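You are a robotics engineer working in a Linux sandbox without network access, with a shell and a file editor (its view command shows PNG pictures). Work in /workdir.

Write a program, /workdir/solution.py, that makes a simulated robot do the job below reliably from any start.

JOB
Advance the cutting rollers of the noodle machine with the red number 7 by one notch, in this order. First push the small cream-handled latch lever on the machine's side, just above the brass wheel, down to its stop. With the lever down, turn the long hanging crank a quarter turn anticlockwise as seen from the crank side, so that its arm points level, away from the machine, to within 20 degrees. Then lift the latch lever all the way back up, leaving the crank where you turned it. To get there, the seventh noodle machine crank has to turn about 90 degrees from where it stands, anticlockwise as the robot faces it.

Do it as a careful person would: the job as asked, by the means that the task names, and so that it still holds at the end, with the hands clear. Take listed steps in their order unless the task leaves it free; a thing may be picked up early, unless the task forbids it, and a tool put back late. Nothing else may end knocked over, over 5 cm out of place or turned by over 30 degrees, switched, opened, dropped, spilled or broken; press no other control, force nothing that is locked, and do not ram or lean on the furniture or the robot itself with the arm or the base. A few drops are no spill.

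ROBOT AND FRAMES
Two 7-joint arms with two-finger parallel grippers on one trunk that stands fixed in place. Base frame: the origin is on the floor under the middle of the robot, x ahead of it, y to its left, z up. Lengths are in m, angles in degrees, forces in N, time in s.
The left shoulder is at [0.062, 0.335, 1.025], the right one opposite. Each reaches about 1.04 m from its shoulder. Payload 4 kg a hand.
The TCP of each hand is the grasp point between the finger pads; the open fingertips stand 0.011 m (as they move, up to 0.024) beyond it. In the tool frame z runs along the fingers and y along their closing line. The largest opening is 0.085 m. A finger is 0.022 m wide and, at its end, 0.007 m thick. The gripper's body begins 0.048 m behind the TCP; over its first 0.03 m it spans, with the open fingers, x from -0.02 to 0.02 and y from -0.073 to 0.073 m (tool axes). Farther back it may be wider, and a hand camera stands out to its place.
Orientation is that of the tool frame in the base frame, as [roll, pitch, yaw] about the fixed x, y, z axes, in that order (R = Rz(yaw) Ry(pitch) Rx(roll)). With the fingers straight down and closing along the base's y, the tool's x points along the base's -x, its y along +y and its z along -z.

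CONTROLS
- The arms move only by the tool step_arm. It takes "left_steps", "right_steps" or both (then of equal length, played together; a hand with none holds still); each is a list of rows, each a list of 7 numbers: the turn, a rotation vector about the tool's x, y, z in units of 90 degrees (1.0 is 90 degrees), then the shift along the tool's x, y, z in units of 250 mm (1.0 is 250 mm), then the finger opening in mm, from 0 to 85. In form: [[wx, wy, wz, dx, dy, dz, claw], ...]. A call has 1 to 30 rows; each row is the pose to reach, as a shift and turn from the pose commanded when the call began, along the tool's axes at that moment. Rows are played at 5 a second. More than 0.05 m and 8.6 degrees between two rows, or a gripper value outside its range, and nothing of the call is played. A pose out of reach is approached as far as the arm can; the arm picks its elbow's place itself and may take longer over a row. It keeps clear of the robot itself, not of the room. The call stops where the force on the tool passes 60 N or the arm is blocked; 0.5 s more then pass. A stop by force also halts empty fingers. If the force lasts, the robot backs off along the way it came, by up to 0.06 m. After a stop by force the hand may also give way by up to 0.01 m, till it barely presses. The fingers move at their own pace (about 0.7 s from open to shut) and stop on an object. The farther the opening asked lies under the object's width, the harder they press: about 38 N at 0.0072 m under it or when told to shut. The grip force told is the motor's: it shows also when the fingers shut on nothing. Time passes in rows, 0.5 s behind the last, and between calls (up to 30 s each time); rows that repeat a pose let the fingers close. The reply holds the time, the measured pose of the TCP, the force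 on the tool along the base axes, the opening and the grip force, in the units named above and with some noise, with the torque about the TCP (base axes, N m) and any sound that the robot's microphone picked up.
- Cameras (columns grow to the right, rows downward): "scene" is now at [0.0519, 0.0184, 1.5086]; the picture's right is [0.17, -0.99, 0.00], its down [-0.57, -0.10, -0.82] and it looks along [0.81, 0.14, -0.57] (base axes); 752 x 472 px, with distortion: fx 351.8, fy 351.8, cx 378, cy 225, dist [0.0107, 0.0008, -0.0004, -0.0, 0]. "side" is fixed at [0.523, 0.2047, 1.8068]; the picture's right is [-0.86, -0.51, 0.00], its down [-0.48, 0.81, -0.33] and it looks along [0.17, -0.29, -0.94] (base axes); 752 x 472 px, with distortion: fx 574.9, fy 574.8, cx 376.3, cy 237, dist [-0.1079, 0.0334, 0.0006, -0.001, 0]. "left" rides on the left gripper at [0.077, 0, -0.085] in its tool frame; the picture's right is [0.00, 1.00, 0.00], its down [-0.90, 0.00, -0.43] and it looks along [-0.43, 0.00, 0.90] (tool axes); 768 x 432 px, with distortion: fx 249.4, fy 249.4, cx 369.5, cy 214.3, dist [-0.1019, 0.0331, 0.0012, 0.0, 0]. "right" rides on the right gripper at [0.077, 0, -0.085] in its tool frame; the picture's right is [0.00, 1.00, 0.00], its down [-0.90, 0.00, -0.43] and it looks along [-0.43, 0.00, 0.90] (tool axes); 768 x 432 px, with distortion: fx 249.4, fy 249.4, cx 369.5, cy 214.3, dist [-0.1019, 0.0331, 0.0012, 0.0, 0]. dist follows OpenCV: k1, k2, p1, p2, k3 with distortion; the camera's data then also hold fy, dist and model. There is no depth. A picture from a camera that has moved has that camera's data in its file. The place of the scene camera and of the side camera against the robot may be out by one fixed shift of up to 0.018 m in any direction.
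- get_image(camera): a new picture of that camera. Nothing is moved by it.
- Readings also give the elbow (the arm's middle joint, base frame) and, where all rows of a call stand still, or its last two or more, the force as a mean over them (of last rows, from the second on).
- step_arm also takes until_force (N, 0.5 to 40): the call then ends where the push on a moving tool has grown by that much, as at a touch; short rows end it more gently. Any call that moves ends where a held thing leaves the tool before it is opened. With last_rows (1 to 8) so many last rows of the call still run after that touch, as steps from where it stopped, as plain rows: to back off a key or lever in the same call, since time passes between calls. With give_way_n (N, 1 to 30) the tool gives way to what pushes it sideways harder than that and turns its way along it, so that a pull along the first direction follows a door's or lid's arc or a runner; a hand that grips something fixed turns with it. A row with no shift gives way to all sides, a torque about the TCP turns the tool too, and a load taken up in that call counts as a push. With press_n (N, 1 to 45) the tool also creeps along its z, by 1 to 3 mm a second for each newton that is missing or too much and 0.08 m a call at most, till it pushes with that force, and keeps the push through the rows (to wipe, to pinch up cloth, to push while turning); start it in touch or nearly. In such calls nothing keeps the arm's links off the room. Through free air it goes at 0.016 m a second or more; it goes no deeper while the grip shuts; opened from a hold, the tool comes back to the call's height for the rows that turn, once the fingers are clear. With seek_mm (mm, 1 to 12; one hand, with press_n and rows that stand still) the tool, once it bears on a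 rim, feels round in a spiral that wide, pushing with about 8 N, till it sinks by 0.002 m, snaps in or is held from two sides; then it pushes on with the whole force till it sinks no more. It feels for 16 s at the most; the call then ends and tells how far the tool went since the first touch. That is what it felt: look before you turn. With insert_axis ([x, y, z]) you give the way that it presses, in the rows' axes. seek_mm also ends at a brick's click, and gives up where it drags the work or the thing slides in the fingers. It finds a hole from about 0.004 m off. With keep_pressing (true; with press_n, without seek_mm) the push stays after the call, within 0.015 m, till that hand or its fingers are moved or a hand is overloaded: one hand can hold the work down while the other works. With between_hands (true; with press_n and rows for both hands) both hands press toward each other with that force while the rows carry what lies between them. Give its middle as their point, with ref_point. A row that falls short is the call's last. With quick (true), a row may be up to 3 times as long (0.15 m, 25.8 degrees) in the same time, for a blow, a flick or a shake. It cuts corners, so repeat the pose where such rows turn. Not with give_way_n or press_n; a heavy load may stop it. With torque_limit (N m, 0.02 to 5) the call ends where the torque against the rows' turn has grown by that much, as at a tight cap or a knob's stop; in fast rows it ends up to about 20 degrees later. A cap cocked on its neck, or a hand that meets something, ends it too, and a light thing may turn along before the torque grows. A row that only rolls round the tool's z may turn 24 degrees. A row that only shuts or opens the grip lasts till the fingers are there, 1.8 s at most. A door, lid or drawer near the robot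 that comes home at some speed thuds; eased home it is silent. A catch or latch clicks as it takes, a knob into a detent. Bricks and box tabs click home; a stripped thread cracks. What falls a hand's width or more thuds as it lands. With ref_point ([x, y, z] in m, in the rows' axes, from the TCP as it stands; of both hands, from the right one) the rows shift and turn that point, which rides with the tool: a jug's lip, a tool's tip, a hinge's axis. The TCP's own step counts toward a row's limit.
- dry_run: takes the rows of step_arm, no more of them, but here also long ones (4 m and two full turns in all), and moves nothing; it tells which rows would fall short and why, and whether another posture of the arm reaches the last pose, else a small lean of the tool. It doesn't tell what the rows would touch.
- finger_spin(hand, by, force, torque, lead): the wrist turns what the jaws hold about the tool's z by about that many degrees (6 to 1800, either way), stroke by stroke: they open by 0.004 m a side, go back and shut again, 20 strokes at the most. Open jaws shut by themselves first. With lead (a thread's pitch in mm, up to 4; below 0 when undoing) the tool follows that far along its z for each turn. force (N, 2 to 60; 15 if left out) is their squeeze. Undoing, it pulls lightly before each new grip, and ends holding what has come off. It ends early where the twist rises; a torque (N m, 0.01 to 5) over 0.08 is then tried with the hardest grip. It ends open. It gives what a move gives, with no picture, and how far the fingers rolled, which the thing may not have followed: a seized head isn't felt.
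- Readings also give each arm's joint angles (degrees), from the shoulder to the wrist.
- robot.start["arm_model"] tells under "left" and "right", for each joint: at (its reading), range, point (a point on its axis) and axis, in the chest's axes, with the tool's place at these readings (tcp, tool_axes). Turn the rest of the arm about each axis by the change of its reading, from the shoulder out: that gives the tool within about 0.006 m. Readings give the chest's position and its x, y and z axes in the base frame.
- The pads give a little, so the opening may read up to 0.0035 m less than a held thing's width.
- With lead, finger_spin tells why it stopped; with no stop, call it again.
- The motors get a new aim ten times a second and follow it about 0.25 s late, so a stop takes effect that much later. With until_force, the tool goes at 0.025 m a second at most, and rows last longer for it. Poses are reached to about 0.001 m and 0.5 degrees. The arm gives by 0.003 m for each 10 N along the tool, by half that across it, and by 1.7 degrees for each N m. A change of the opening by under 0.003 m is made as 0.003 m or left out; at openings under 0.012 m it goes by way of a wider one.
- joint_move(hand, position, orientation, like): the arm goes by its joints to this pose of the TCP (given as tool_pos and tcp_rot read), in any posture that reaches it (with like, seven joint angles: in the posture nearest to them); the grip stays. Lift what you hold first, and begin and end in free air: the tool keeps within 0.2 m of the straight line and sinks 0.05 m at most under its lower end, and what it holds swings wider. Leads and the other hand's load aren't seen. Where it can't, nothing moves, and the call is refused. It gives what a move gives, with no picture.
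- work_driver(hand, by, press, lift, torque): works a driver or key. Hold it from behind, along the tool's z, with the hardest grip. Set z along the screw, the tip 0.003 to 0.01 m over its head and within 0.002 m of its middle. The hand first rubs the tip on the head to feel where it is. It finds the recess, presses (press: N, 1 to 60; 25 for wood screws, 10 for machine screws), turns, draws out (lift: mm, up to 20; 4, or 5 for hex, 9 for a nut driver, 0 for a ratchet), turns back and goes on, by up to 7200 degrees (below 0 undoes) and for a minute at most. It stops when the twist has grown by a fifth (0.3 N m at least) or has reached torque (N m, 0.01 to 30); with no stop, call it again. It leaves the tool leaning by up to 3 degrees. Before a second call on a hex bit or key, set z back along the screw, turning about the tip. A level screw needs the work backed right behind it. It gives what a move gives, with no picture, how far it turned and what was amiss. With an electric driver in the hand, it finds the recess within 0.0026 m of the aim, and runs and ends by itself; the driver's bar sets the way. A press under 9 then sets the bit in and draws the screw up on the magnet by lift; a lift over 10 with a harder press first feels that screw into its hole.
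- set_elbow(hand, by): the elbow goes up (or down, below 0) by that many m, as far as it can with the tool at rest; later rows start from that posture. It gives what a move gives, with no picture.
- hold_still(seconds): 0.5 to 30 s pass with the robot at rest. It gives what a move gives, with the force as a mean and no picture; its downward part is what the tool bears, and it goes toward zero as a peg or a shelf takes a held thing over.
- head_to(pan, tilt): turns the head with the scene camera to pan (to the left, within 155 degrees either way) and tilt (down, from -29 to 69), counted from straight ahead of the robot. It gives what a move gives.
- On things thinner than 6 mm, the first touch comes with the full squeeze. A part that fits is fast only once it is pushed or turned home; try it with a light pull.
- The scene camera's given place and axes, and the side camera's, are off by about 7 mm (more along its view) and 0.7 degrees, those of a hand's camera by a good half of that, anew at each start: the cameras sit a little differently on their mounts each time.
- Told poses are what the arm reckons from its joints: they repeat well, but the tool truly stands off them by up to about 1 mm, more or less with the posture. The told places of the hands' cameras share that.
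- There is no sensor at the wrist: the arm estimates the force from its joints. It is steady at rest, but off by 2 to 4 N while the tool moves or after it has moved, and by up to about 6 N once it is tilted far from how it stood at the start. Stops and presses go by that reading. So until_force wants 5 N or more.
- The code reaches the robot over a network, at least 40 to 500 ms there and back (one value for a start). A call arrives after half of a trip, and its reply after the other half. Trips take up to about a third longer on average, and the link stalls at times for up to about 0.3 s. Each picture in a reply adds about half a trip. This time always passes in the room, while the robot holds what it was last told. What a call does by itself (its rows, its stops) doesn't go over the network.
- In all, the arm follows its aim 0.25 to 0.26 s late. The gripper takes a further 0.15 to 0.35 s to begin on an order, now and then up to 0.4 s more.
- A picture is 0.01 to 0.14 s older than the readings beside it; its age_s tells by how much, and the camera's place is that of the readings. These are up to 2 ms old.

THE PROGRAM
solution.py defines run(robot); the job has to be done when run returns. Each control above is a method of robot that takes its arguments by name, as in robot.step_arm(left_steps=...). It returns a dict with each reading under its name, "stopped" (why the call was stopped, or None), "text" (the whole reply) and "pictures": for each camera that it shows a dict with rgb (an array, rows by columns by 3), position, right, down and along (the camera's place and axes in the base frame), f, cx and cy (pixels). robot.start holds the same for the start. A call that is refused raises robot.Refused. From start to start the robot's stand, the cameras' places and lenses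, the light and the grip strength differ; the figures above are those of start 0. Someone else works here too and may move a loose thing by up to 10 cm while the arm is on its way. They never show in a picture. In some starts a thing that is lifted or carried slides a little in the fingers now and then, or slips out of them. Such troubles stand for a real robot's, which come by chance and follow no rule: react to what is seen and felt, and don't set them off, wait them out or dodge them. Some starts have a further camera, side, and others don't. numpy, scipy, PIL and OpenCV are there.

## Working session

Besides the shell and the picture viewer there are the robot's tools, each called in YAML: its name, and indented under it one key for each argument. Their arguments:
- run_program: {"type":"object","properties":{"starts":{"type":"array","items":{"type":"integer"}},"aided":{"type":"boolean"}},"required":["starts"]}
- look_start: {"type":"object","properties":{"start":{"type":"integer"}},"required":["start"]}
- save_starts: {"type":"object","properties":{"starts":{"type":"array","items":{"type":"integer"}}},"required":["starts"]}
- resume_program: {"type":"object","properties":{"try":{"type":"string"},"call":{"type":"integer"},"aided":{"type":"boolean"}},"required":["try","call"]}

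Start 0 reads:
time_s: 0.0
left_tool_pos: [0.3414, 0.1578, 1.2071]
left_tcp_rot: [-180.0, 0.0, -180.0]
left_wrist_force: [0.0, 0.0, 0.0]
left_ft_torque: [0.0, 0.0, 0.0]
left_gripper_width: 0.0852
left_finger_force: 0.0
left_joint angles: [25.7, 3.5, -6.1, 73.3, 0.4, 103.2, 148.3]
left_elbow: [0.0849, 0.3239, 1.445]
right_tool_pos: [0.3371, -0.1676, 1.1722]
right_tcp_rot: [-180.0, 0.0, 179.9]
right_wrist_force: [0.0, 0.0, 0.0]
right_ft_torque: [0.0, 0.0, 0.0]
right_gripper_width: 0.0852
right_finger_force: 0.0
right_joint angles: [17.9, 1.6, -12.7, 81.9, 0.3, 96.6, 149.4]
right_elbow: [0.0709, -0.3319, 1.4451]
chest position: [0.0, 0.0001, 1.0249]
chest axes: [[1.0, 0.0, 0.0], [0.0, 1.0, 0.0], [0.0, 0.0, 1.0]]
head pan, tilt: [9.6, 35.0]
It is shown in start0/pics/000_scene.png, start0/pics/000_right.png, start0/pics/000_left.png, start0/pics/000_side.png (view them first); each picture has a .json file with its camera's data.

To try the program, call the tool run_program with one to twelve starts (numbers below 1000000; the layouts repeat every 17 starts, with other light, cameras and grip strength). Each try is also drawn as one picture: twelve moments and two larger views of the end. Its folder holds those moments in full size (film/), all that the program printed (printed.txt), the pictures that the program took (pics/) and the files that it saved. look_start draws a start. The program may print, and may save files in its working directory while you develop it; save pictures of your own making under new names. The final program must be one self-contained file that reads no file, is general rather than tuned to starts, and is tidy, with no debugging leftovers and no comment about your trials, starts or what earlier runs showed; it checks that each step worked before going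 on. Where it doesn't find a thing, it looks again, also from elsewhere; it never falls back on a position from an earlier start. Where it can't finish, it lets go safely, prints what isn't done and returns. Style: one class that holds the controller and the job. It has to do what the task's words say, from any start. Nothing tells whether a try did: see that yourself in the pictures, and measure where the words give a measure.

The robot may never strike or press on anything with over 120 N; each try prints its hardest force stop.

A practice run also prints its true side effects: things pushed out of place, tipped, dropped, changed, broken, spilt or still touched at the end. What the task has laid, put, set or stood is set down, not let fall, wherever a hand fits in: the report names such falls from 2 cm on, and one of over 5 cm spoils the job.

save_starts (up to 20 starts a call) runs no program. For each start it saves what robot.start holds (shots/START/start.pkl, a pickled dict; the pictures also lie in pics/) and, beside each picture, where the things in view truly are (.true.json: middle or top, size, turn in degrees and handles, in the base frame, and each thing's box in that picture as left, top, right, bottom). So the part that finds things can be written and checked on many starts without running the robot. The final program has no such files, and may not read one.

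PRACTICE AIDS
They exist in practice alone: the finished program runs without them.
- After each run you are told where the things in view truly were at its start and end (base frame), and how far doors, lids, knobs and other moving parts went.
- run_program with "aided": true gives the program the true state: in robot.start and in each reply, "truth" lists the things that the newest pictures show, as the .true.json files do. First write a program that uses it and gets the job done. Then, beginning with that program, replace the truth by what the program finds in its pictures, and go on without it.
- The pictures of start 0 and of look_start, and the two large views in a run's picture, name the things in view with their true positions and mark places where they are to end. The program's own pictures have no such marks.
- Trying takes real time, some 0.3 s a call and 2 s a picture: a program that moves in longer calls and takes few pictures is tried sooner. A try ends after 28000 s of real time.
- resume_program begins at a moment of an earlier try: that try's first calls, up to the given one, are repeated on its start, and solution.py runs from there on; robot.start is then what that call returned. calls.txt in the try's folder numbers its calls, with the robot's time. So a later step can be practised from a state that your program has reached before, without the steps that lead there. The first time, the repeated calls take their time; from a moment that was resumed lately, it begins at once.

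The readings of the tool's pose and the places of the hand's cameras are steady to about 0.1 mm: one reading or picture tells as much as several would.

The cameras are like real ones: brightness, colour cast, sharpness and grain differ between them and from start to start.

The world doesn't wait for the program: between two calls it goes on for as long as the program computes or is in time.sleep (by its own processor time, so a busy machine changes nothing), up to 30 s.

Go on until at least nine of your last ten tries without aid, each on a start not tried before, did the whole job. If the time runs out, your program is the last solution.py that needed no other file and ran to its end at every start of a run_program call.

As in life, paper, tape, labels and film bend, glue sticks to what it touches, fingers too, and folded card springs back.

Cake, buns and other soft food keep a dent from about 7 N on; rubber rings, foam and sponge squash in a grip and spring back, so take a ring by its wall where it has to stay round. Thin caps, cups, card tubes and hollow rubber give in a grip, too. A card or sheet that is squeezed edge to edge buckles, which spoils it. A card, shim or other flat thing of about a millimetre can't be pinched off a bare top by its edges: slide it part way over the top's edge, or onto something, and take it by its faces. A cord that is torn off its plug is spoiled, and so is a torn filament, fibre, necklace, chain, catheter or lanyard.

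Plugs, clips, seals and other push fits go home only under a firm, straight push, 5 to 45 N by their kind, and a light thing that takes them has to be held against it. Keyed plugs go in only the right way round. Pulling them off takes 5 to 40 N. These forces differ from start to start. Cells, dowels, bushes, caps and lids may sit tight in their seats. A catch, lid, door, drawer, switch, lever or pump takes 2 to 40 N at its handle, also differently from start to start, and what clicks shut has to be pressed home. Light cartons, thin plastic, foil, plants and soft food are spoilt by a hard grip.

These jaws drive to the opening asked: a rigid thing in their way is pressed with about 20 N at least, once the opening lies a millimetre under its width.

```bash
cd /workdir; ls -laR . | head -50; cat start0/pics/*.json
```

```text
.:
total 16
drwxr-xr-x  4 agent agent 4096 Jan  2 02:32 .
drwxr-xr-x 22 root  root  4096 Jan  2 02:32 ..
drwxr-xr-x  2 agent agent 4096 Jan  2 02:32 pics
drwxr-xr-x  3 agent agent 4096 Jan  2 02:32 start0

./pics:
total 8
drwxr-xr-x 2 agent agent 4096 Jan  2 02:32 .
drwxr-xr-x 4 agent agent 4096 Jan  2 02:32 ..

./start0:
total 12
drwxr-xr-x 3 agent agent 4096 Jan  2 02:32 .
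drwxr-xr-x 4 agent agent 4096 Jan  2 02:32 ..
drwxr-xr-x 2 agent agent 4096 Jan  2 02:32 pics

./start0/pics:
total 1648
drwxr-xr-x 2 agent agent   4096 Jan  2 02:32 .
drwxr-xr-x 3 agent agent   4096 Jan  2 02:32 ..
-rw-r--r-- 1 agent agent    272 Jan  1  1970 000_left.json
-rw-r--r-- 1 agent agent 313342 Jan  1  1970 000_left.png
-rw-r--r-- 1 agent agent    269 Jan  1  1970 000_right.json
-rw-r--r-- 1 agent agent 406095 Jan  1  1970 000_right.png
-rw-r--r-- 1 agent agent    274 Jan  1  1970 000_scene.json
-rw-r--r-- 1 agent agent 502770 Jan  1  1970 000_scene.png
-rw-r--r-- 1 agent agent    275 Jan  1  1970 000_side.json
-rw-r--r-- 1 agent agent 430659 Jan  1  1970 000_side.png
{"position": [0.2646, 0.1577, 1.2924], "right": [-0.0003, 1.0, -0.0004], "down": [0.9029, 0.0004, 0.4299], "along": [0.4299, -0.0002, -0.9029], "f": 249.4, "cx": 369.5, "cy": 214.3, "fy": 249.4, "dist": [-0.1019, 0.0331, 0.0012, 0.0, 0], "model": "radial", "age_s": 0.089}{"position": [0.2604, -0.1674, 1.2567], "right": [0.0008, 1.0, -0.0006], "down": [0.9029, -0.0005, 0.43], "along": [0.43, -0.0008, -0.9029], "f": 249.4, "cx": 369.5, "cy": 214.3, "fy": 249.4, "dist": [-0.1019, 0.0331, 0.0012, 0.0, 0], "model": "radial", "age_s": 0.098}{"position": [0.0519, 0.0184, 1.5086], "right": [0.1675, -0.9859, 0.0], "down": [-0.5653, -0.0961, -0.8193], "along": [0.8077, 0.1373, -0.5734], "f": 351.8, "cx": 378.0, "cy": 225.0, "fy": 351.8, "dist": [0.0107, 0.0008, -0.0004, -0.0, 0], "model": "radial", "age_s": 0.116}{"position": [0.523, 0.2047, 1.8068], "right": [-0.8614, -0.508, 0.0], "down": [-0.4787, 0.8116, -0.3349], "along": [0.1701, -0.2884, -0.9423], "f": 574.9, "cx": 376.3, "cy": 237.0, "fy": 574.8, "dist": [-0.1079, 0.0334, 0.0006, -0.001, 0], "model": "radial", "age_s": 0.104}
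```

View /workdir/start0/pics/000_scene.png

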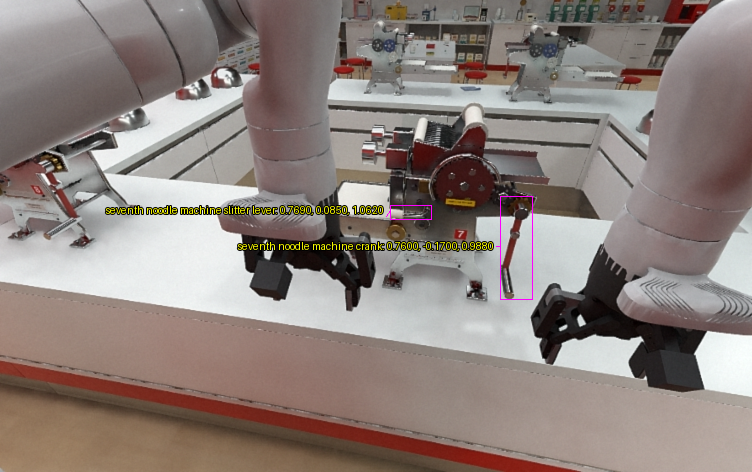

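View /workdir/start0/pics/000_right.png

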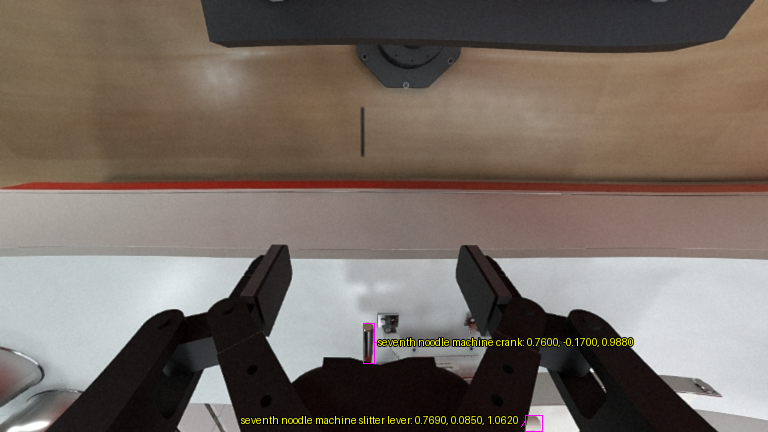

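View /workdir/start0/pics/000_left.png

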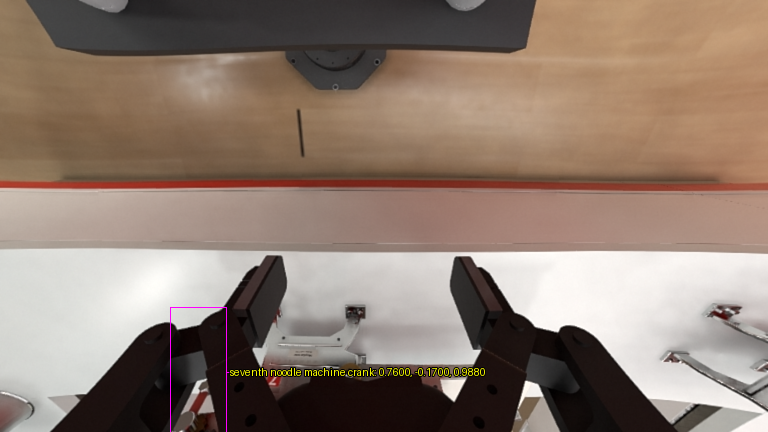

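View /workdir/start0/pics/000_side.png

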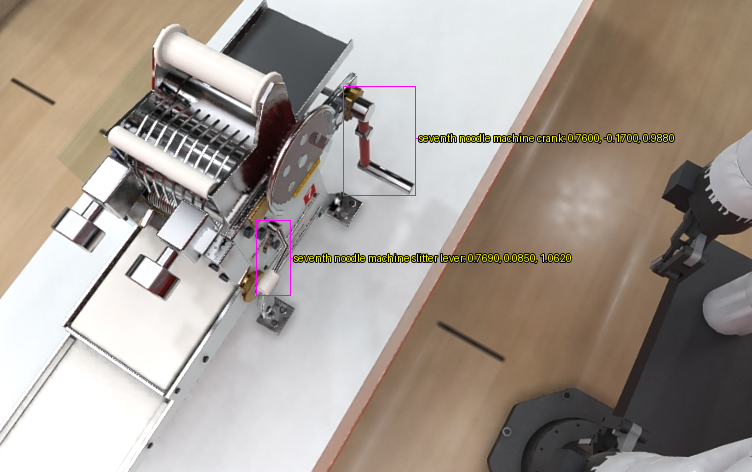

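save_starts:
  starts: [0,1,2,3,4,5,6,7,8,9,10,11,12,13,14,15,16]

```text
shots/0: start.pkl, pics/000_scene.true.json, pics/000_right.true.json, pics/000_left.true.json, pics/000_side.true.json
shots/1: start.pkl, pics/000_scene.true.json, pics/000_right.true.json, pics/000_left.true.json, pics/000_side.true.json
shots/2: start.pkl, pics/000_scene.true.json, pics/000_right.true.json, pics/000_left.true.json, pics/000_side.true.json
shots/3: start.pkl, pics/000_scene.true.json, pics/000_right.true.json, pics/000_left.true.json, pics/000_side.true.json
shots/4: start.pkl, pics/000_scene.true.json, pics/000_right.true.json, pics/000_left.true.json, pics/000_side.true.json
shots/5: start.pkl, pics/000_scene.true.json, pics/000_right.true.json, pics/000_left.true.json, pics/000_side.true.json
shots/6: start.pkl, pics/000_scene.true.json, pics/000_right.true.json, pics/000_left.true.json, pics/000_side.true.json
shots/7: start.pkl, pics/000_scene.true.json, pics/000_right.true.json, pics/000_left.true.json, pics/000_side.true.json
shots/8: start.pkl, pics/000_scene.true.json, pics/000_right.true.json, pics/000_left.true.json, pics/000_side.true.json
shots/9: start.pkl, pics/000_scene.true.json, pics/000_right.true.json, pics/000_left.true.json, pics/000_side.true.json
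shots/10: start.pkl, pics/000_scene.true.json, pics/000_right.true.json, pics/000_left.true.json, pics/000_side.true.json
shots/11: start.pkl, pics/000_scene.true.json, pics/000_right.true.json, pics/000_left.true.json, pics/000_side.true.json
shots/12: start.pkl, pics/000_scene.true.json, pics/000_right.true.json, pics/000_left.true.json, pics/000_side.true.json
shots/13: start.pkl, pics/000_scene.true.json, pics/000_right.true.json, pics/000_left.true.json, pics/000_side.true.json
shots/14: start.pkl, pics/000_scene.true.json, pics/000_right.true.json, pics/000_left.true.json, pics/000_side.true.json
shots/15: start.pkl, pics/000_scene.true.json, pics/000_right.true.json, pics/000_left.true.json, pics/000_side.true.json
shots/16: start.pkl, pics/000_scene.true.json, pics/000_right.true.json, pics/000_left.true.json, pics/000_side.true.json
```

```bash
cd /workdir; nproc; free -g; python3 -c "import cv2, numpy, scipy, PIL; print(cv2.__version__, numpy.__version__, scipy.__version__, PIL.__version__)"; python3 --version; pip list 2>/dev/null | head -50
```

```text
2
               total        used        free      shared  buff/cache   available
Mem:               3           0           3           0           0           3
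Swap:              0           0           0
4.12.0 2.3.5 1.16.1 12.3.0
Python 3.13.15
```

```bash
cd /workdir; ls shots/1 shots/1/pics; cat shots/0/pics/000_scene.true.json; echo; python3 -c "
import pickle, pprint
s=pickle.load(open('shots/0/start.pkl','rb'))
for k,v in s.items():
    if k=='pictures':
        for c,p in v.items(): print(c,{a:(b if a!='rgb' else b.shape) for a,b in p.items()})
    else: print(k, repr(v))
"
python3 -c "
import pickle, json
for i in range(17):
    s=pickle.load(open(f'shots/{i}/start.pkl','rb'))
    t=json.load(open(f'shots/{i}/pics/000_scene.true.json'))
    print(i, list(s['pictures']), s['left_tool_pos'], s['right_tool_pos'], s['chest position'], s.get('head pan, tilt'))
    print('   ', t)
"
```

```text
shots/1:
pics
start.pkl

shots/1/pics:
000_left.json
000_left.png
000_left.true.json
000_right.json
000_right.png
000_right.true.json
000_scene.json
000_scene.png
000_scene.true.json
000_side.json
000_side.png
000_side.true.json
{"time_s": 0.0, "things": [{"name": "seventh noodle machine slitter lever", "centre": [0.769, 0.085, 1.062], "handles": [[0.76, 0.11, 1.062]], "moves": "turns", "axis": [-1.0, 0.0, 0.0], "pivot": [0.8, 0.04, 1.062], "now": 0.0, "shut_open": [0.0, 40.0], "box": [390, 205, 431, 219]}, {"name": "seventh noodle machine crank", "centre": [0.76, -0.17, 0.988], "handles": [[0.723, -0.17, 0.915]], "moves": "turns", "axis": [-1.0, 0.0, 0.0], "pivot": [0.79, -0.17, 1.09], "now": 0.0, "shut_open": [0.0, 360.0], "box": [500, 196, 532, 299]}]}
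stopped None
text 'time_s: 0.0\nleft_tool_pos: [0.3414, 0.1578, 1.2071]\nleft_tcp_rot: [-180.0, 0.0, -180.0]\nleft_wrist_force: [0.0, 0.0, 0.0]\nleft_ft_torque: [0.0, 0.0, 0.0]\nleft_gripper_width: 0.0852\nleft_finger_force: 0.0\nleft_joint angles: [25.7, 3.5, -6.1, 73.3, 0.4, 103.2, 148.3]\nleft_elbow: [0.0849, 0.3239, 1.445]\nright_tool_pos: [0.3371, -0.1676, 1.1722]\nright_tcp_rot: [-180.0, 0.0, 179.9]\nright_wrist_force: [0.0, 0.0, 0.0]\nright_ft_torque: [0.0, 0.0, 0.0]\nright_gripper_width: 0.0852\nright_finger_force: 0.0\nright_joint angles: [17.9, 1.6, -12.7, 81.9, 0.3, 96.6, 149.4]\nright_elbow: [0.0709, -0.3319, 1.4451]\nchest position: [0.0, 0.0001, 1.0249]\nchest axes: [[1.0, 0.0, 0.0], [0.0, 1.0, 0.0], [0.0, 0.0, 1.0]]\nhead pan, tilt: [9.6, 35.0]'
time_s 0.0
left_tool_pos [0.3414, 0.1578, 1.2071]
left_tcp_rot [-180.0, 0.0, -180.0]
left_wrist_force [0.0, 0.0, 0.0]
left_ft_torque [0.0, 0.0, 0.0]
left_gripper_width 0.0852
left_finger_force 0.0
left_joint angles [25.7, 3.5, -6.1, 73.3, 0.4, 103.2, 148.3]
left_elbow [0.0849, 0.3239, 1.445]
right_tool_pos [0.3371, -0.1676, 1.1722]
right_tcp_rot [-180.0, 0.0, 179.9]
right_wrist_force [0.0, 0.0, 0.0]
right_ft_torque [0.0, 0.0, 0.0]
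right_gripper_width 0.0852
right_finger_force 0.0
right_joint angles [17.9, 1.6, -12.7, 81.9, 0.3, 96.6, 149.4]
right_elbow [0.0709, -0.3319, 1.4451]
chest position [0.0, 0.0001, 1.0249]
chest axes [[1.0, 0.0, 0.0], [0.0, 1.0, 0.0], [0.0, 0.0, 1.0]]
head pan, tilt [9.6, 35.0]
scene {'position': array([0.0519, 0.0184, 1.5086]), 'right': array([ 0.1675, -0.9859,  0.    ]), 'down': array([-0.5653, -0.0961, -0.8193]), 'along': array([ 0.8077,  0.1373, -0.5734]), 'f': 351.8, 'cx': 378.0, 'cy': 225.0, 'fy': 351.8, 'dist': array([ 0.0107,  0.0008, -0.0004, -0.    ,  0.    ]), 'model': 'radial', 'age_s': 0.116, 'rgb': (472, 752, 3)}
right {'position': array([ 0.2604, -0.1674,  1.2567]), 'right': array([ 8.e-04,  1.e+00, -6.e-04]), 'down': array([ 9.029e-01, -5.000e-04,  4.300e-01]), 'along': array([ 4.300e-01, -8.000e-04, -9.029e-01]), 'f': 249.4, 'cx': 369.5, 'cy': 214.3, 'fy': 249.4, 'dist': array([-0.1019,  0.0331,  0.0012,  0.    ,  0.    ]), 'model': 'radial', 'age_s': 0.098, 'rgb': (432, 768, 3)}
left {'position': array([0.2646, 0.1577, 1.2924]), 'right': array([-3.e-04,  1.e+00, -4.e-04]), 'down': array([9.029e-01, 4.000e-04, 4.299e-01]), 'along': array([ 4.299e-01, -2.000e-04, -9.029e-01]), 'f': 249.4, 'cx': 369.5, 'cy': 214.3, 'fy': 249.4, 'dist': array([-0.1019,  0.0331,  0.0012,  0.    ,  0.    ]), 'model': 'radial', 'age_s': 0.089, 'rgb': (432, 768, 3)}
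side {'position': array([0.523 , 0.2047, 1.8068]), 'right': array([-0.8614, -0.508 ,  0.    ]), 'down': array([-0.4787,  0.8116, -0.3349]), 'along': array([ 0.1701, -0.2884, -0.9423]), 'f': 574.9, 'cx': 376.3, 'cy': 237.0, 'fy': 574.8, 'dist': array([-0.1079,  0.0334,  0.0006, -0.001 ,  0.    ]), 'model': 'radial', 'age_s': 0.104, 'rgb': (472, 752, 3)}
arm_model {'left': {'at': [25.67, 3.47, -6.09, 73.35, 0.37, 103.23, 148.31], 'range': [[-175.0, 175.0], [-126.0, 126.0], [-175.0, 175.0], [2.0, 145.0], [-175.0, 175.0], [-117.0, 117.0], [-175.0, 175.0]], 'point': [[0.06, 0.33, -0.1284], [0.0623, 0.3348, 0.0], [0.0766, 0.3351, 0.21], [0.0847, 0.3241, 0.42], [0.254, 0.2122, 0.4677], [0.3417, 0.1579, 0.4919], [0.3415, 0.1578, 0.3244]], 'axis': [[0.0, 0.0, -1.0], [0.4333, 0.9013, 0.0], [0.0545, -0.0262, 0.9982], [0.5262, 0.8503, -0.0064], [0.8286, -0.5111, 0.2284], [0.525, 0.8511, -0.0002], [-0.0005, 0.0001, -1.0]], 'slides': [False, False, False, False, False, False, False], 'tcp': [0.3415, 0.1578, 0.1824], 'tool_axes': [[-1.0, -0.0004, 0.0005], [-0.0004, 1.0, 0.0001], [-0.0005, 0.0001, -1.0]]}, 'right': {'at': [17.89, 1.58, -12.71, 81.89, 0.35, 96.57, 149.38], 'range': [[-175.0, 175.0], [-126.0, 126.0], [-175.0, 175.0], [2.0, 145.0], [-175.0, 175.0], [-117.0, 117.0], [-175.0, 175.0]], 'point': [[0.06, -0.33, -0.1284], [0.0617, -0.3351, 0.0], [0.0691, -0.3394, 0.2103], [0.0714, -0.3321, 0.4206], [0.2464, -0.2214, 0.4445], [0.337, -0.1677, 0.4567], [0.3369, -0.1675, 0.2892]], 'axis': [[0.0, 0.0, 1.0], [-0.3072, 0.9516, 0.0], [-0.0262, -0.0085, -0.9996], [-0.509, 0.8607, 0.0061], [-0.8554, -0.5051, -0.1145], [-0.5085, 0.8611, 0.0001], [-0.0001, -0.0001, 1.0]], 'slides': [False, False, False, False, False, False, False], 'tcp': [0.3369, -0.1675, 0.1472], 'tool_axes': [[-1.0, 0.0009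, -0.0001], [0.0009, 1.0, 0.0001], [0.0001, 0.0001, -1.0]]}}
0 ['scene', 'right', 'left', 'side'] [0.3414, 0.1578, 1.2071] [0.3371, -0.1676, 1.1722] [0.0, 0.0001, 1.0249] [9.6, 35.0]
    {'time_s': 0.0, 'things': [{'name': 'seventh noodle machine slitter lever', 'centre': [0.769, 0.085, 1.062], 'handles': [[0.76, 0.11, 1.062]], 'moves': 'turns', 'axis': [-1.0, 0.0, 0.0], 'pivot': [0.8, 0.04, 1.062], 'now': 0.0, 'shut_open': [0.0, 40.0], 'box': [390, 205, 431, 219]}, {'name': 'seventh noodle machine crank', 'centre': [0.76, -0.17, 0.988], 'handles': [[0.723, -0.17, 0.915]], 'moves': 'turns', 'axis': [-1.0, 0.0, 0.0], 'pivot': [0.79, -0.17, 1.09], 'now': 0.0, 'shut_open': [0.0, 360.0], 'box': [500, 196, 532, 299]}]}
1 ['scene', 'right', 'left', 'side'] [0.3547, 0.1255, 1.1721] [0.35, -0.1371, 1.1723] [0.0, 0.0001, 1.0249] [-9.6, 21.2]
    {'time_s': 0.0, 'things': [{'name': 'seventh noodle machine slitter lever', 'centre': [0.869, 0.085, 1.062], 'handles': [[0.86, 0.11, 1.062]], 'moves': 'turns', 'axis': [-1.0, 0.0, 0.0], 'pivot': [0.9, 0.04, 1.062], 'now': 0.0, 'shut_open': [0.0, 40.0], 'box': [289, 270, 322, 286]}, {'name': 'seventh noodle machine crank', 'centre': [0.86, -0.17, 0.988], 'handles': [[0.824, -0.17, 0.915]], 'moves': 'turns', 'axis': [-1.0, 0.0, 0.0], 'pivot': [0.89, -0.17, 1.09], 'now': 0.0, 'shut_open': [0.0, 360.0], 'box': [376, 252, 394, 330]}]}
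2 ['scene', 'right', 'left', 'side'] [0.3605, 0.1089, 1.172] [0.3585, -0.1145, 1.2035] [0.0001, 0.0001, 1.025] [-20.5, 27.6]
    {'time_s': 0.0, 'things': [{'name': 'seventh noodle machine slitter lever', 'centre': [0.819, 0.085, 1.062], 'handles': [[0.81, 0.11, 1.062]], 'moves': 'turns', 'axis': [-1.0, 0.0, 0.0], 'pivot': [0.85, 0.04, 1.062], 'now': 0.0, 'shut_open': [0.0, 40.0], 'box': [206, 249, 246, 270]}, {'name': 'seventh noodle machine crank', 'centre': [0.81, -0.17, 0.988], 'handles': [[0.774, -0.17, 0.915]], 'moves': 'turns', 'axis': [-1.0, 0.0, 0.0], 'pivot': [0.84, -0.17, 1.09], 'now': 0.0, 'shut_open': [0.0, 360.0], 'box': [325, 298, 334, 304]}]}
3 ['scene', 'right', 'left', 'side'] [0.3599, 0.1103, 1.1715] [0.3328, -0.1767, 1.2032] [0.0001, 0.0, 1.025] [12.9, 42.4]
    {'time_s': 0.0, 'things': [{'name': 'seventh noodle machine slitter lever', 'centre': [0.769, 0.085, 1.062], 'handles': [[0.76, 0.11, 1.062]], 'moves': 'turns', 'axis': [-1.0, 0.0, 0.0], 'pivot': [0.8, 0.04, 1.062], 'now': 0.0, 'shut_open': [0.0, 40.0], 'box': [401, 156, 439, 169]}, {'name': 'seventh noodle machine crank', 'centre': [0.76, -0.17, 0.988], 'handles': [[0.723, -0.17, 0.915]], 'moves': 'turns', 'axis': [-1.0, 0.0, 0.0], 'pivot': [0.79, -0.17, 1.09], 'now': 0.0, 'shut_open': [0.0, 360.0], 'box': [501, 148, 536, 244]}]}
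4 ['scene', 'right', 'left', 'side'] [0.3595, 0.1088, 1.1727] [0.3393, -0.1627, 1.2141] [0.0, -0.0001, 1.0247] [9.9, 37.5]
    {'time_s': 0.0, 'things': [{'name': 'seventh noodle machine slitter lever', 'centre': [0.869, 0.085, 1.062], 'handles': [[0.86, 0.11, 1.062]], 'moves': 'turns', 'axis': [-1.0, 0.0, 0.0], 'pivot': [0.9, 0.04, 1.062], 'now': 0.0, 'shut_open': [0.0, 40.0], 'box': [383, 156, 426, 170]}, {'name': 'seventh noodle machine crank', 'centre': [0.86, -0.17, 0.988], 'handles': [[0.823, -0.17, 0.915]], 'moves': 'turns', 'axis': [-1.0, 0.0, 0.0], 'pivot': [0.89, -0.17, 1.09], 'now': 0.0, 'shut_open': [0.0, 360.0], 'box': [501, 144, 532, 254]}]}
5 ['scene', 'right', 'left', 'side'] [0.3467, 0.146, 1.2061] [0.3408, -0.1602, 1.172] [-0.0, -0.0, 1.0249] [-6.8, 38.2]
    {'time_s': 0.0, 'things': [{'name': 'seventh noodle machine slitter lever', 'centre': [0.819, 0.085, 1.062], 'handles': [[0.81, 0.11, 1.062]], 'moves': 'turns', 'axis': [-1.0, 0.0, 0.0], 'pivot': [0.85, 0.04, 1.062], 'now': 0.0, 'shut_open': [0.0, 40.0], 'box': [292, 173, 329, 190]}, {'name': 'seventh noodle machine crank', 'centre': [0.81, -0.17, 0.988], 'handles': [[0.774, -0.17, 0.915]], 'moves': 'turns', 'axis': [-1.0, 0.0, 0.0], 'pivot': [0.84, -0.17, 1.09], 'now': 0.0, 'shut_open': [0.0, 360.0], 'box': [394, 154, 414, 243]}]}
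6 ['scene', 'right', 'left', 'side'] [0.3567, 0.1188, 1.1718] [0.3551, -0.1229, 1.1721] [0.0, -0.0001, 1.0248] [0.6, 24.6]
    {'time_s': 0.0, 'things': [{'name': 'seventh noodle machine slitter lever', 'centre': [0.869, 0.085, 1.062], 'handles': [[0.86, 0.11, 1.062]], 'moves': 'turns', 'axis': [-1.0, 0.0, 0.0], 'pivot': [0.9, 0.04, 1.062], 'now': 0.0, 'shut_open': [0.0, 40.0], 'box': [336, 245, 368, 258]}, {'name': 'seventh noodle machine crank', 'centre': [0.86, -0.17, 0.988], 'handles': [[0.824, -0.17, 0.915]], 'moves': 'turns', 'axis': [-1.0, 0.0, 0.0], 'pivot': [0.89, -0.17, 1.09], 'now': 0.0, 'shut_open': [0.0, 360.0], 'box': [424, 233, 442, 312]}]}
7 ['scene', 'right', 'left', 'side'] [0.3584, 0.1148, 1.2114] [0.3572, -0.1178, 1.1721] [0.0, 0.0, 1.0247] [12.8, 28.1]
    {'time_s': 0.0, 'things': [{'name': 'seventh noodle machine slitter lever', 'centre': [0.819, 0.085, 1.062], 'handles': [[0.81, 0.11, 1.062]], 'moves': 'turns', 'axis': [-1.0, 0.0, 0.0], 'pivot': [0.85, 0.04, 1.062], 'now': 0.0, 'shut_open': [0.0, 40.0], 'box': [412, 242, 456, 256]}, {'name': 'seventh noodle machine crank', 'centre': [0.81, -0.17, 0.988], 'handles': [[0.773, -0.17, 0.915]], 'moves': 'turns', 'axis': [-1.0, 0.0, 0.0], 'pivot': [0.84, -0.17, 1.09], 'now': 0.0, 'shut_open': [0.0, 360.0], 'box': [533, 234, 566, 328]}]}
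8 ['scene', 'right', 'left', 'side'] [0.3554, 0.123, 1.1719] [0.3464, -0.1466, 1.1721] [-0.0001, -0.0002, 1.0249] [-13.3, 43.7]
    {'time_s': 0.0, 'things': [{'name': 'seventh noodle machine slitter lever', 'centre': [0.869, 0.085, 1.062], 'handles': [[0.86, 0.11, 1.062]], 'moves': 'turns', 'axis': [-1.0, 0.0, 0.0], 'pivot': [0.9, 0.04, 1.062], 'now': 0.0, 'shut_open': [0.0, 40.0], 'box': [248, 133, 284, 151]}, {'name': 'seventh noodle machine crank', 'centre': [0.86, -0.17, 0.988], 'handles': [[0.823, -0.17, 0.915]], 'moves': 'turns', 'axis': [-1.0, 0.0, 0.0], 'pivot': [0.89, -0.17, 1.09], 'now': 0.0, 'shut_open': [0.0, 360.0], 'box': [344, 110, 365, 186]}]}
9 ['scene', 'right', 'left', 'side'] [0.3448, 0.1508, 1.2015] [0.4034, -0.2202, 1.1723] [0.0001, -0.0002, 1.0248] [-6.9, 33.4]
    {'time_s': 0.0, 'things': [{'name': 'seventh noodle machine slitter lever', 'centre': [0.819, 0.085, 1.062], 'handles': [[0.81, 0.11, 1.062]], 'moves': 'turns', 'axis': [-1.0, 0.0, 0.0], 'pivot': [0.85, 0.04, 1.062], 'now': 0.0, 'shut_open': [0.0, 40.0], 'box': [284, 201, 325, 221]}, {'name': 'seventh noodle machine crank', 'centre': [0.81, -0.17, 0.988], 'handles': [[0.774, -0.17, 0.915]], 'moves': 'turns', 'axis': [-1.0, 0.0, 0.0], 'pivot': [0.84, -0.17, 1.09], 'now': 0.0, 'shut_open': [0.0, 360.0], 'box': [396, 180, 418, 278]}]}
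10 ['scene', 'right', 'left', 'side'] [0.3328, 0.1752, 1.2176] [0.3482, -0.1413, 1.1723] [0.0, 0.0, 1.0248] [-17.9, 41.0]
    {'time_s': 0.0, 'things': [{'name': 'seventh noodle machine slitter lever', 'centre': [0.869, 0.085, 1.062], 'handles': [[0.86, 0.11, 1.062]], 'moves': 'turns', 'axis': [-1.0, 0.0, 0.0], 'pivot': [0.9, 0.04, 1.062], 'now': 0.0, 'shut_open': [0.0, 40.0], 'box': [190, 140, 234, 164]}, {'name': 'seventh noodle machine crank', 'centre': [0.86, -0.17, 0.988], 'handles': [[0.823, -0.17, 0.915]], 'moves': 'turns', 'axis': [-1.0, 0.0, 0.0], 'pivot': [0.89, -0.17, 1.09], 'now': 0.0, 'shut_open': [0.0, 360.0], 'box': [307, 110, 338, 202]}]}
11 ['scene', 'right', 'left', 'side'] [0.3595, 0.111, 1.1721] [0.3508, -0.1363, 1.2086] [-0.0001, -0.0001, 1.0248] [14.7, 39.1]
    {'time_s': 0.0, 'things': [{'name': 'seventh noodle machine slitter lever', 'centre': [0.819, 0.085, 1.062], 'handles': [[0.81, 0.11, 1.062]], 'moves': 'turns', 'axis': [-1.0, 0.0, 0.0], 'pivot': [0.85, 0.04, 1.062], 'now': 0.0, 'shut_open': [0.0, 40.0], 'box': [420, 165, 459, 178]}, {'name': 'seventh noodle machine crank', 'centre': [0.81, -0.17, 0.988], 'handles': [[0.774, -0.17, 0.915]], 'moves': 'turns', 'axis': [-1.0, 0.0, 0.0], 'pivot': [0.84, -0.17, 1.09], 'now': 0.0, 'shut_open': [0.0, 360.0], 'box': [521, 159, 556, 255]}]}
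12 ['scene', 'right', 'left', 'side'] [0.3565, 0.1209, 1.1721] [0.3506, -0.1365, 1.2079] [-0.0, -0.0001, 1.0248] [-3.6, 31.3]
    {'time_s': 0.0, 'things': [{'name': 'seventh noodle machine slitter lever', 'centre': [0.869, 0.085, 1.062], 'handles': [[0.86, 0.11, 1.062]], 'moves': 'turns', 'axis': [-1.0, 0.0, 0.0], 'pivot': [0.9, 0.04, 1.062], 'now': 0.0, 'shut_open': [0.0, 40.0], 'box': [300, 208, 339, 225]}, {'name': 'seventh noodle machine crank', 'centre': [0.86, -0.17, 0.988], 'handles': [[0.823, -0.17, 0.915]], 'moves': 'turns', 'axis': [-1.0, 0.0, 0.0], 'pivot': [0.89, -0.17, 1.09], 'now': 0.0, 'shut_open': [0.0, 360.0], 'box': [409, 190, 431, 274]}]}
13 ['scene', 'right', 'left', 'side'] [0.341, 0.159, 1.2141] [0.3305, -0.1794, 1.2049] [0.0001, 0.0002, 1.0248] [-6.6, 43.8]
    {'time_s': 0.0, 'things': [{'name': 'seventh noodle machine slitter lever', 'centre': [0.819, 0.085, 1.062], 'handles': [[0.81, 0.11, 1.062]], 'moves': 'turns', 'axis': [-1.0, 0.0, 0.0], 'pivot': [0.85, 0.04, 1.062], 'now': 0.0, 'shut_open': [0.0, 40.0], 'box': [268, 118, 313, 139]}, {'name': 'seventh noodle machine crank', 'centre': [0.81, -0.17, 0.988], 'handles': [[0.773, -0.17, 0.915]], 'moves': 'turns', 'axis': [-1.0, 0.0, 0.0], 'pivot': [0.84, -0.17, 1.09], 'now': 0.0, 'shut_open': [0.0, 360.0], 'box': [390, 95, 413, 202]}]}
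14 ['scene', 'right', 'left', 'side'] [0.3534, 0.1284, 1.2058] [0.3371, -0.1667, 1.2132] [0.0, -0.0, 1.0248] [-10.6, 34.9]
    {'time_s': 0.0, 'things': [{'name': 'seventh noodle machine slitter lever', 'centre': [0.869, 0.085, 1.062], 'handles': [[0.86, 0.11, 1.062]], 'moves': 'turns', 'axis': [-1.0, 0.0, 0.0], 'pivot': [0.9, 0.04, 1.062], 'now': 0.0, 'shut_open': [0.0, 40.0], 'box': [282, 187, 315, 202]}, {'name': 'seventh noodle machine crank', 'centre': [0.86, -0.17, 0.988], 'handles': [[0.824, -0.17, 0.915]], 'moves': 'turns', 'axis': [-1.0, 0.0, 0.0], 'pivot': [0.89, -0.17, 1.09], 'now': 0.0, 'shut_open': [0.0, 360.0], 'box': [371, 168, 390, 245]}]}
15 ['scene', 'right', 'left', 'side'] [0.3551, 0.1239, 1.1718] [0.3445, -0.1529, 1.1963] [0.0, 0.0001, 1.0248] [-13.8, 36.7]
    {'time_s': 0.0, 'things': [{'name': 'seventh noodle machine slitter lever', 'centre': [0.819, 0.085, 1.062], 'handles': [[0.81, 0.11, 1.062]], 'moves': 'turns', 'axis': [-1.0, 0.0, 0.0], 'pivot': [0.85, 0.04, 1.062], 'now': 0.0, 'shut_open': [0.0, 40.0], 'box': [249, 180, 287, 199]}, {'name': 'seventh noodle machine crank', 'centre': [0.81, -0.17, 0.988], 'handles': [[0.773, -0.17, 0.915]], 'moves': 'turns', 'axis': [-1.0, 0.0, 0.0], 'pivot': [0.84, -0.17, 1.09], 'now': 0.0, 'shut_open': [0.0, 360.0], 'box': [352, 155, 371, 238]}]}
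16 ['scene', 'right', 'left', 'side'] [0.3593, 0.1092, 1.1721] [0.4034, -0.2208, 1.172] [0.0, -0.0, 1.0248] [-9.6, 41.6]
    {'time_s': 0.0, 'things': [{'name': 'seventh noodle machine slitter lever', 'centre': [0.819, 0.085, 1.062], 'handles': [[0.81, 0.11, 1.062]], 'moves': 'turns', 'axis': [-1.0, 0.0, 0.0], 'pivot': [0.85, 0.04, 1.062], 'now': 0.0, 'shut_open': [0.0, 40.0], 'box': [275, 153, 312, 170]}, {'name': 'seventh noodle machine crank', 'centre': [0.81, -0.17, 0.988], 'handles': [[0.773, -0.17, 0.915]], 'moves': 'turns', 'axis': [-1.0, 0.0, 0.0], 'pivot': [0.84, -0.17, 1.09], 'now': 0.0, 'shut_open': [0.0, 360.0], 'box': [373, 133, 392, 217]}]}
```

```bash
cd /workdir; mkdir -p tmp; python3 -c "
import pickle, numpy as np
from PIL import Image
ims=[pickle.load(open(f'shots/{i}/start.pkl','rb'))['pictures']['scene']['rgb'] for i in range(17)]
for k in range(2):
    sel=ims[k*9:(k+1)*9]
    while len(sel)<9: sel.append(np.zeros_like(sel[0]))
    print([s.shape for s in sel])
    sel=[np.array(Image.fromarray(s).resize((752,472))) for s in sel]
    m=np.vstack([np.hstack(sel[r*3:r*3+3]) for r in range(3)])
    Image.fromarray(m).save(f'tmp/scenes{k}.png')
s=pickle.load(open('shots/0/start.pkl','rb'))['pictures']
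Image.fromarray(s['scene']['rgb'][90:320,330:570]).resize((1200,1150),Image.LANCZOS).save('tmp/z0.png')
Image.fromarray(s['side']['rgb'][50:350,180:440]).resize((1040,1200),Image.LANCZOS).save('tmp/z1.png')
"

```

```text
[(472, 752, 3), (472, 752, 3), (472, 752, 3), (472, 752, 3), (472, 752, 3), (472, 752, 3), (472, 752, 3), (472, 752, 3), (472, 752, 3)]
[(472, 752, 3), (472, 752, 3), (472, 752, 3), (472, 752, 3), (472, 752, 3), (472, 752, 3), (472, 752, 3), (472, 752, 3), (472, 752, 3)]
```

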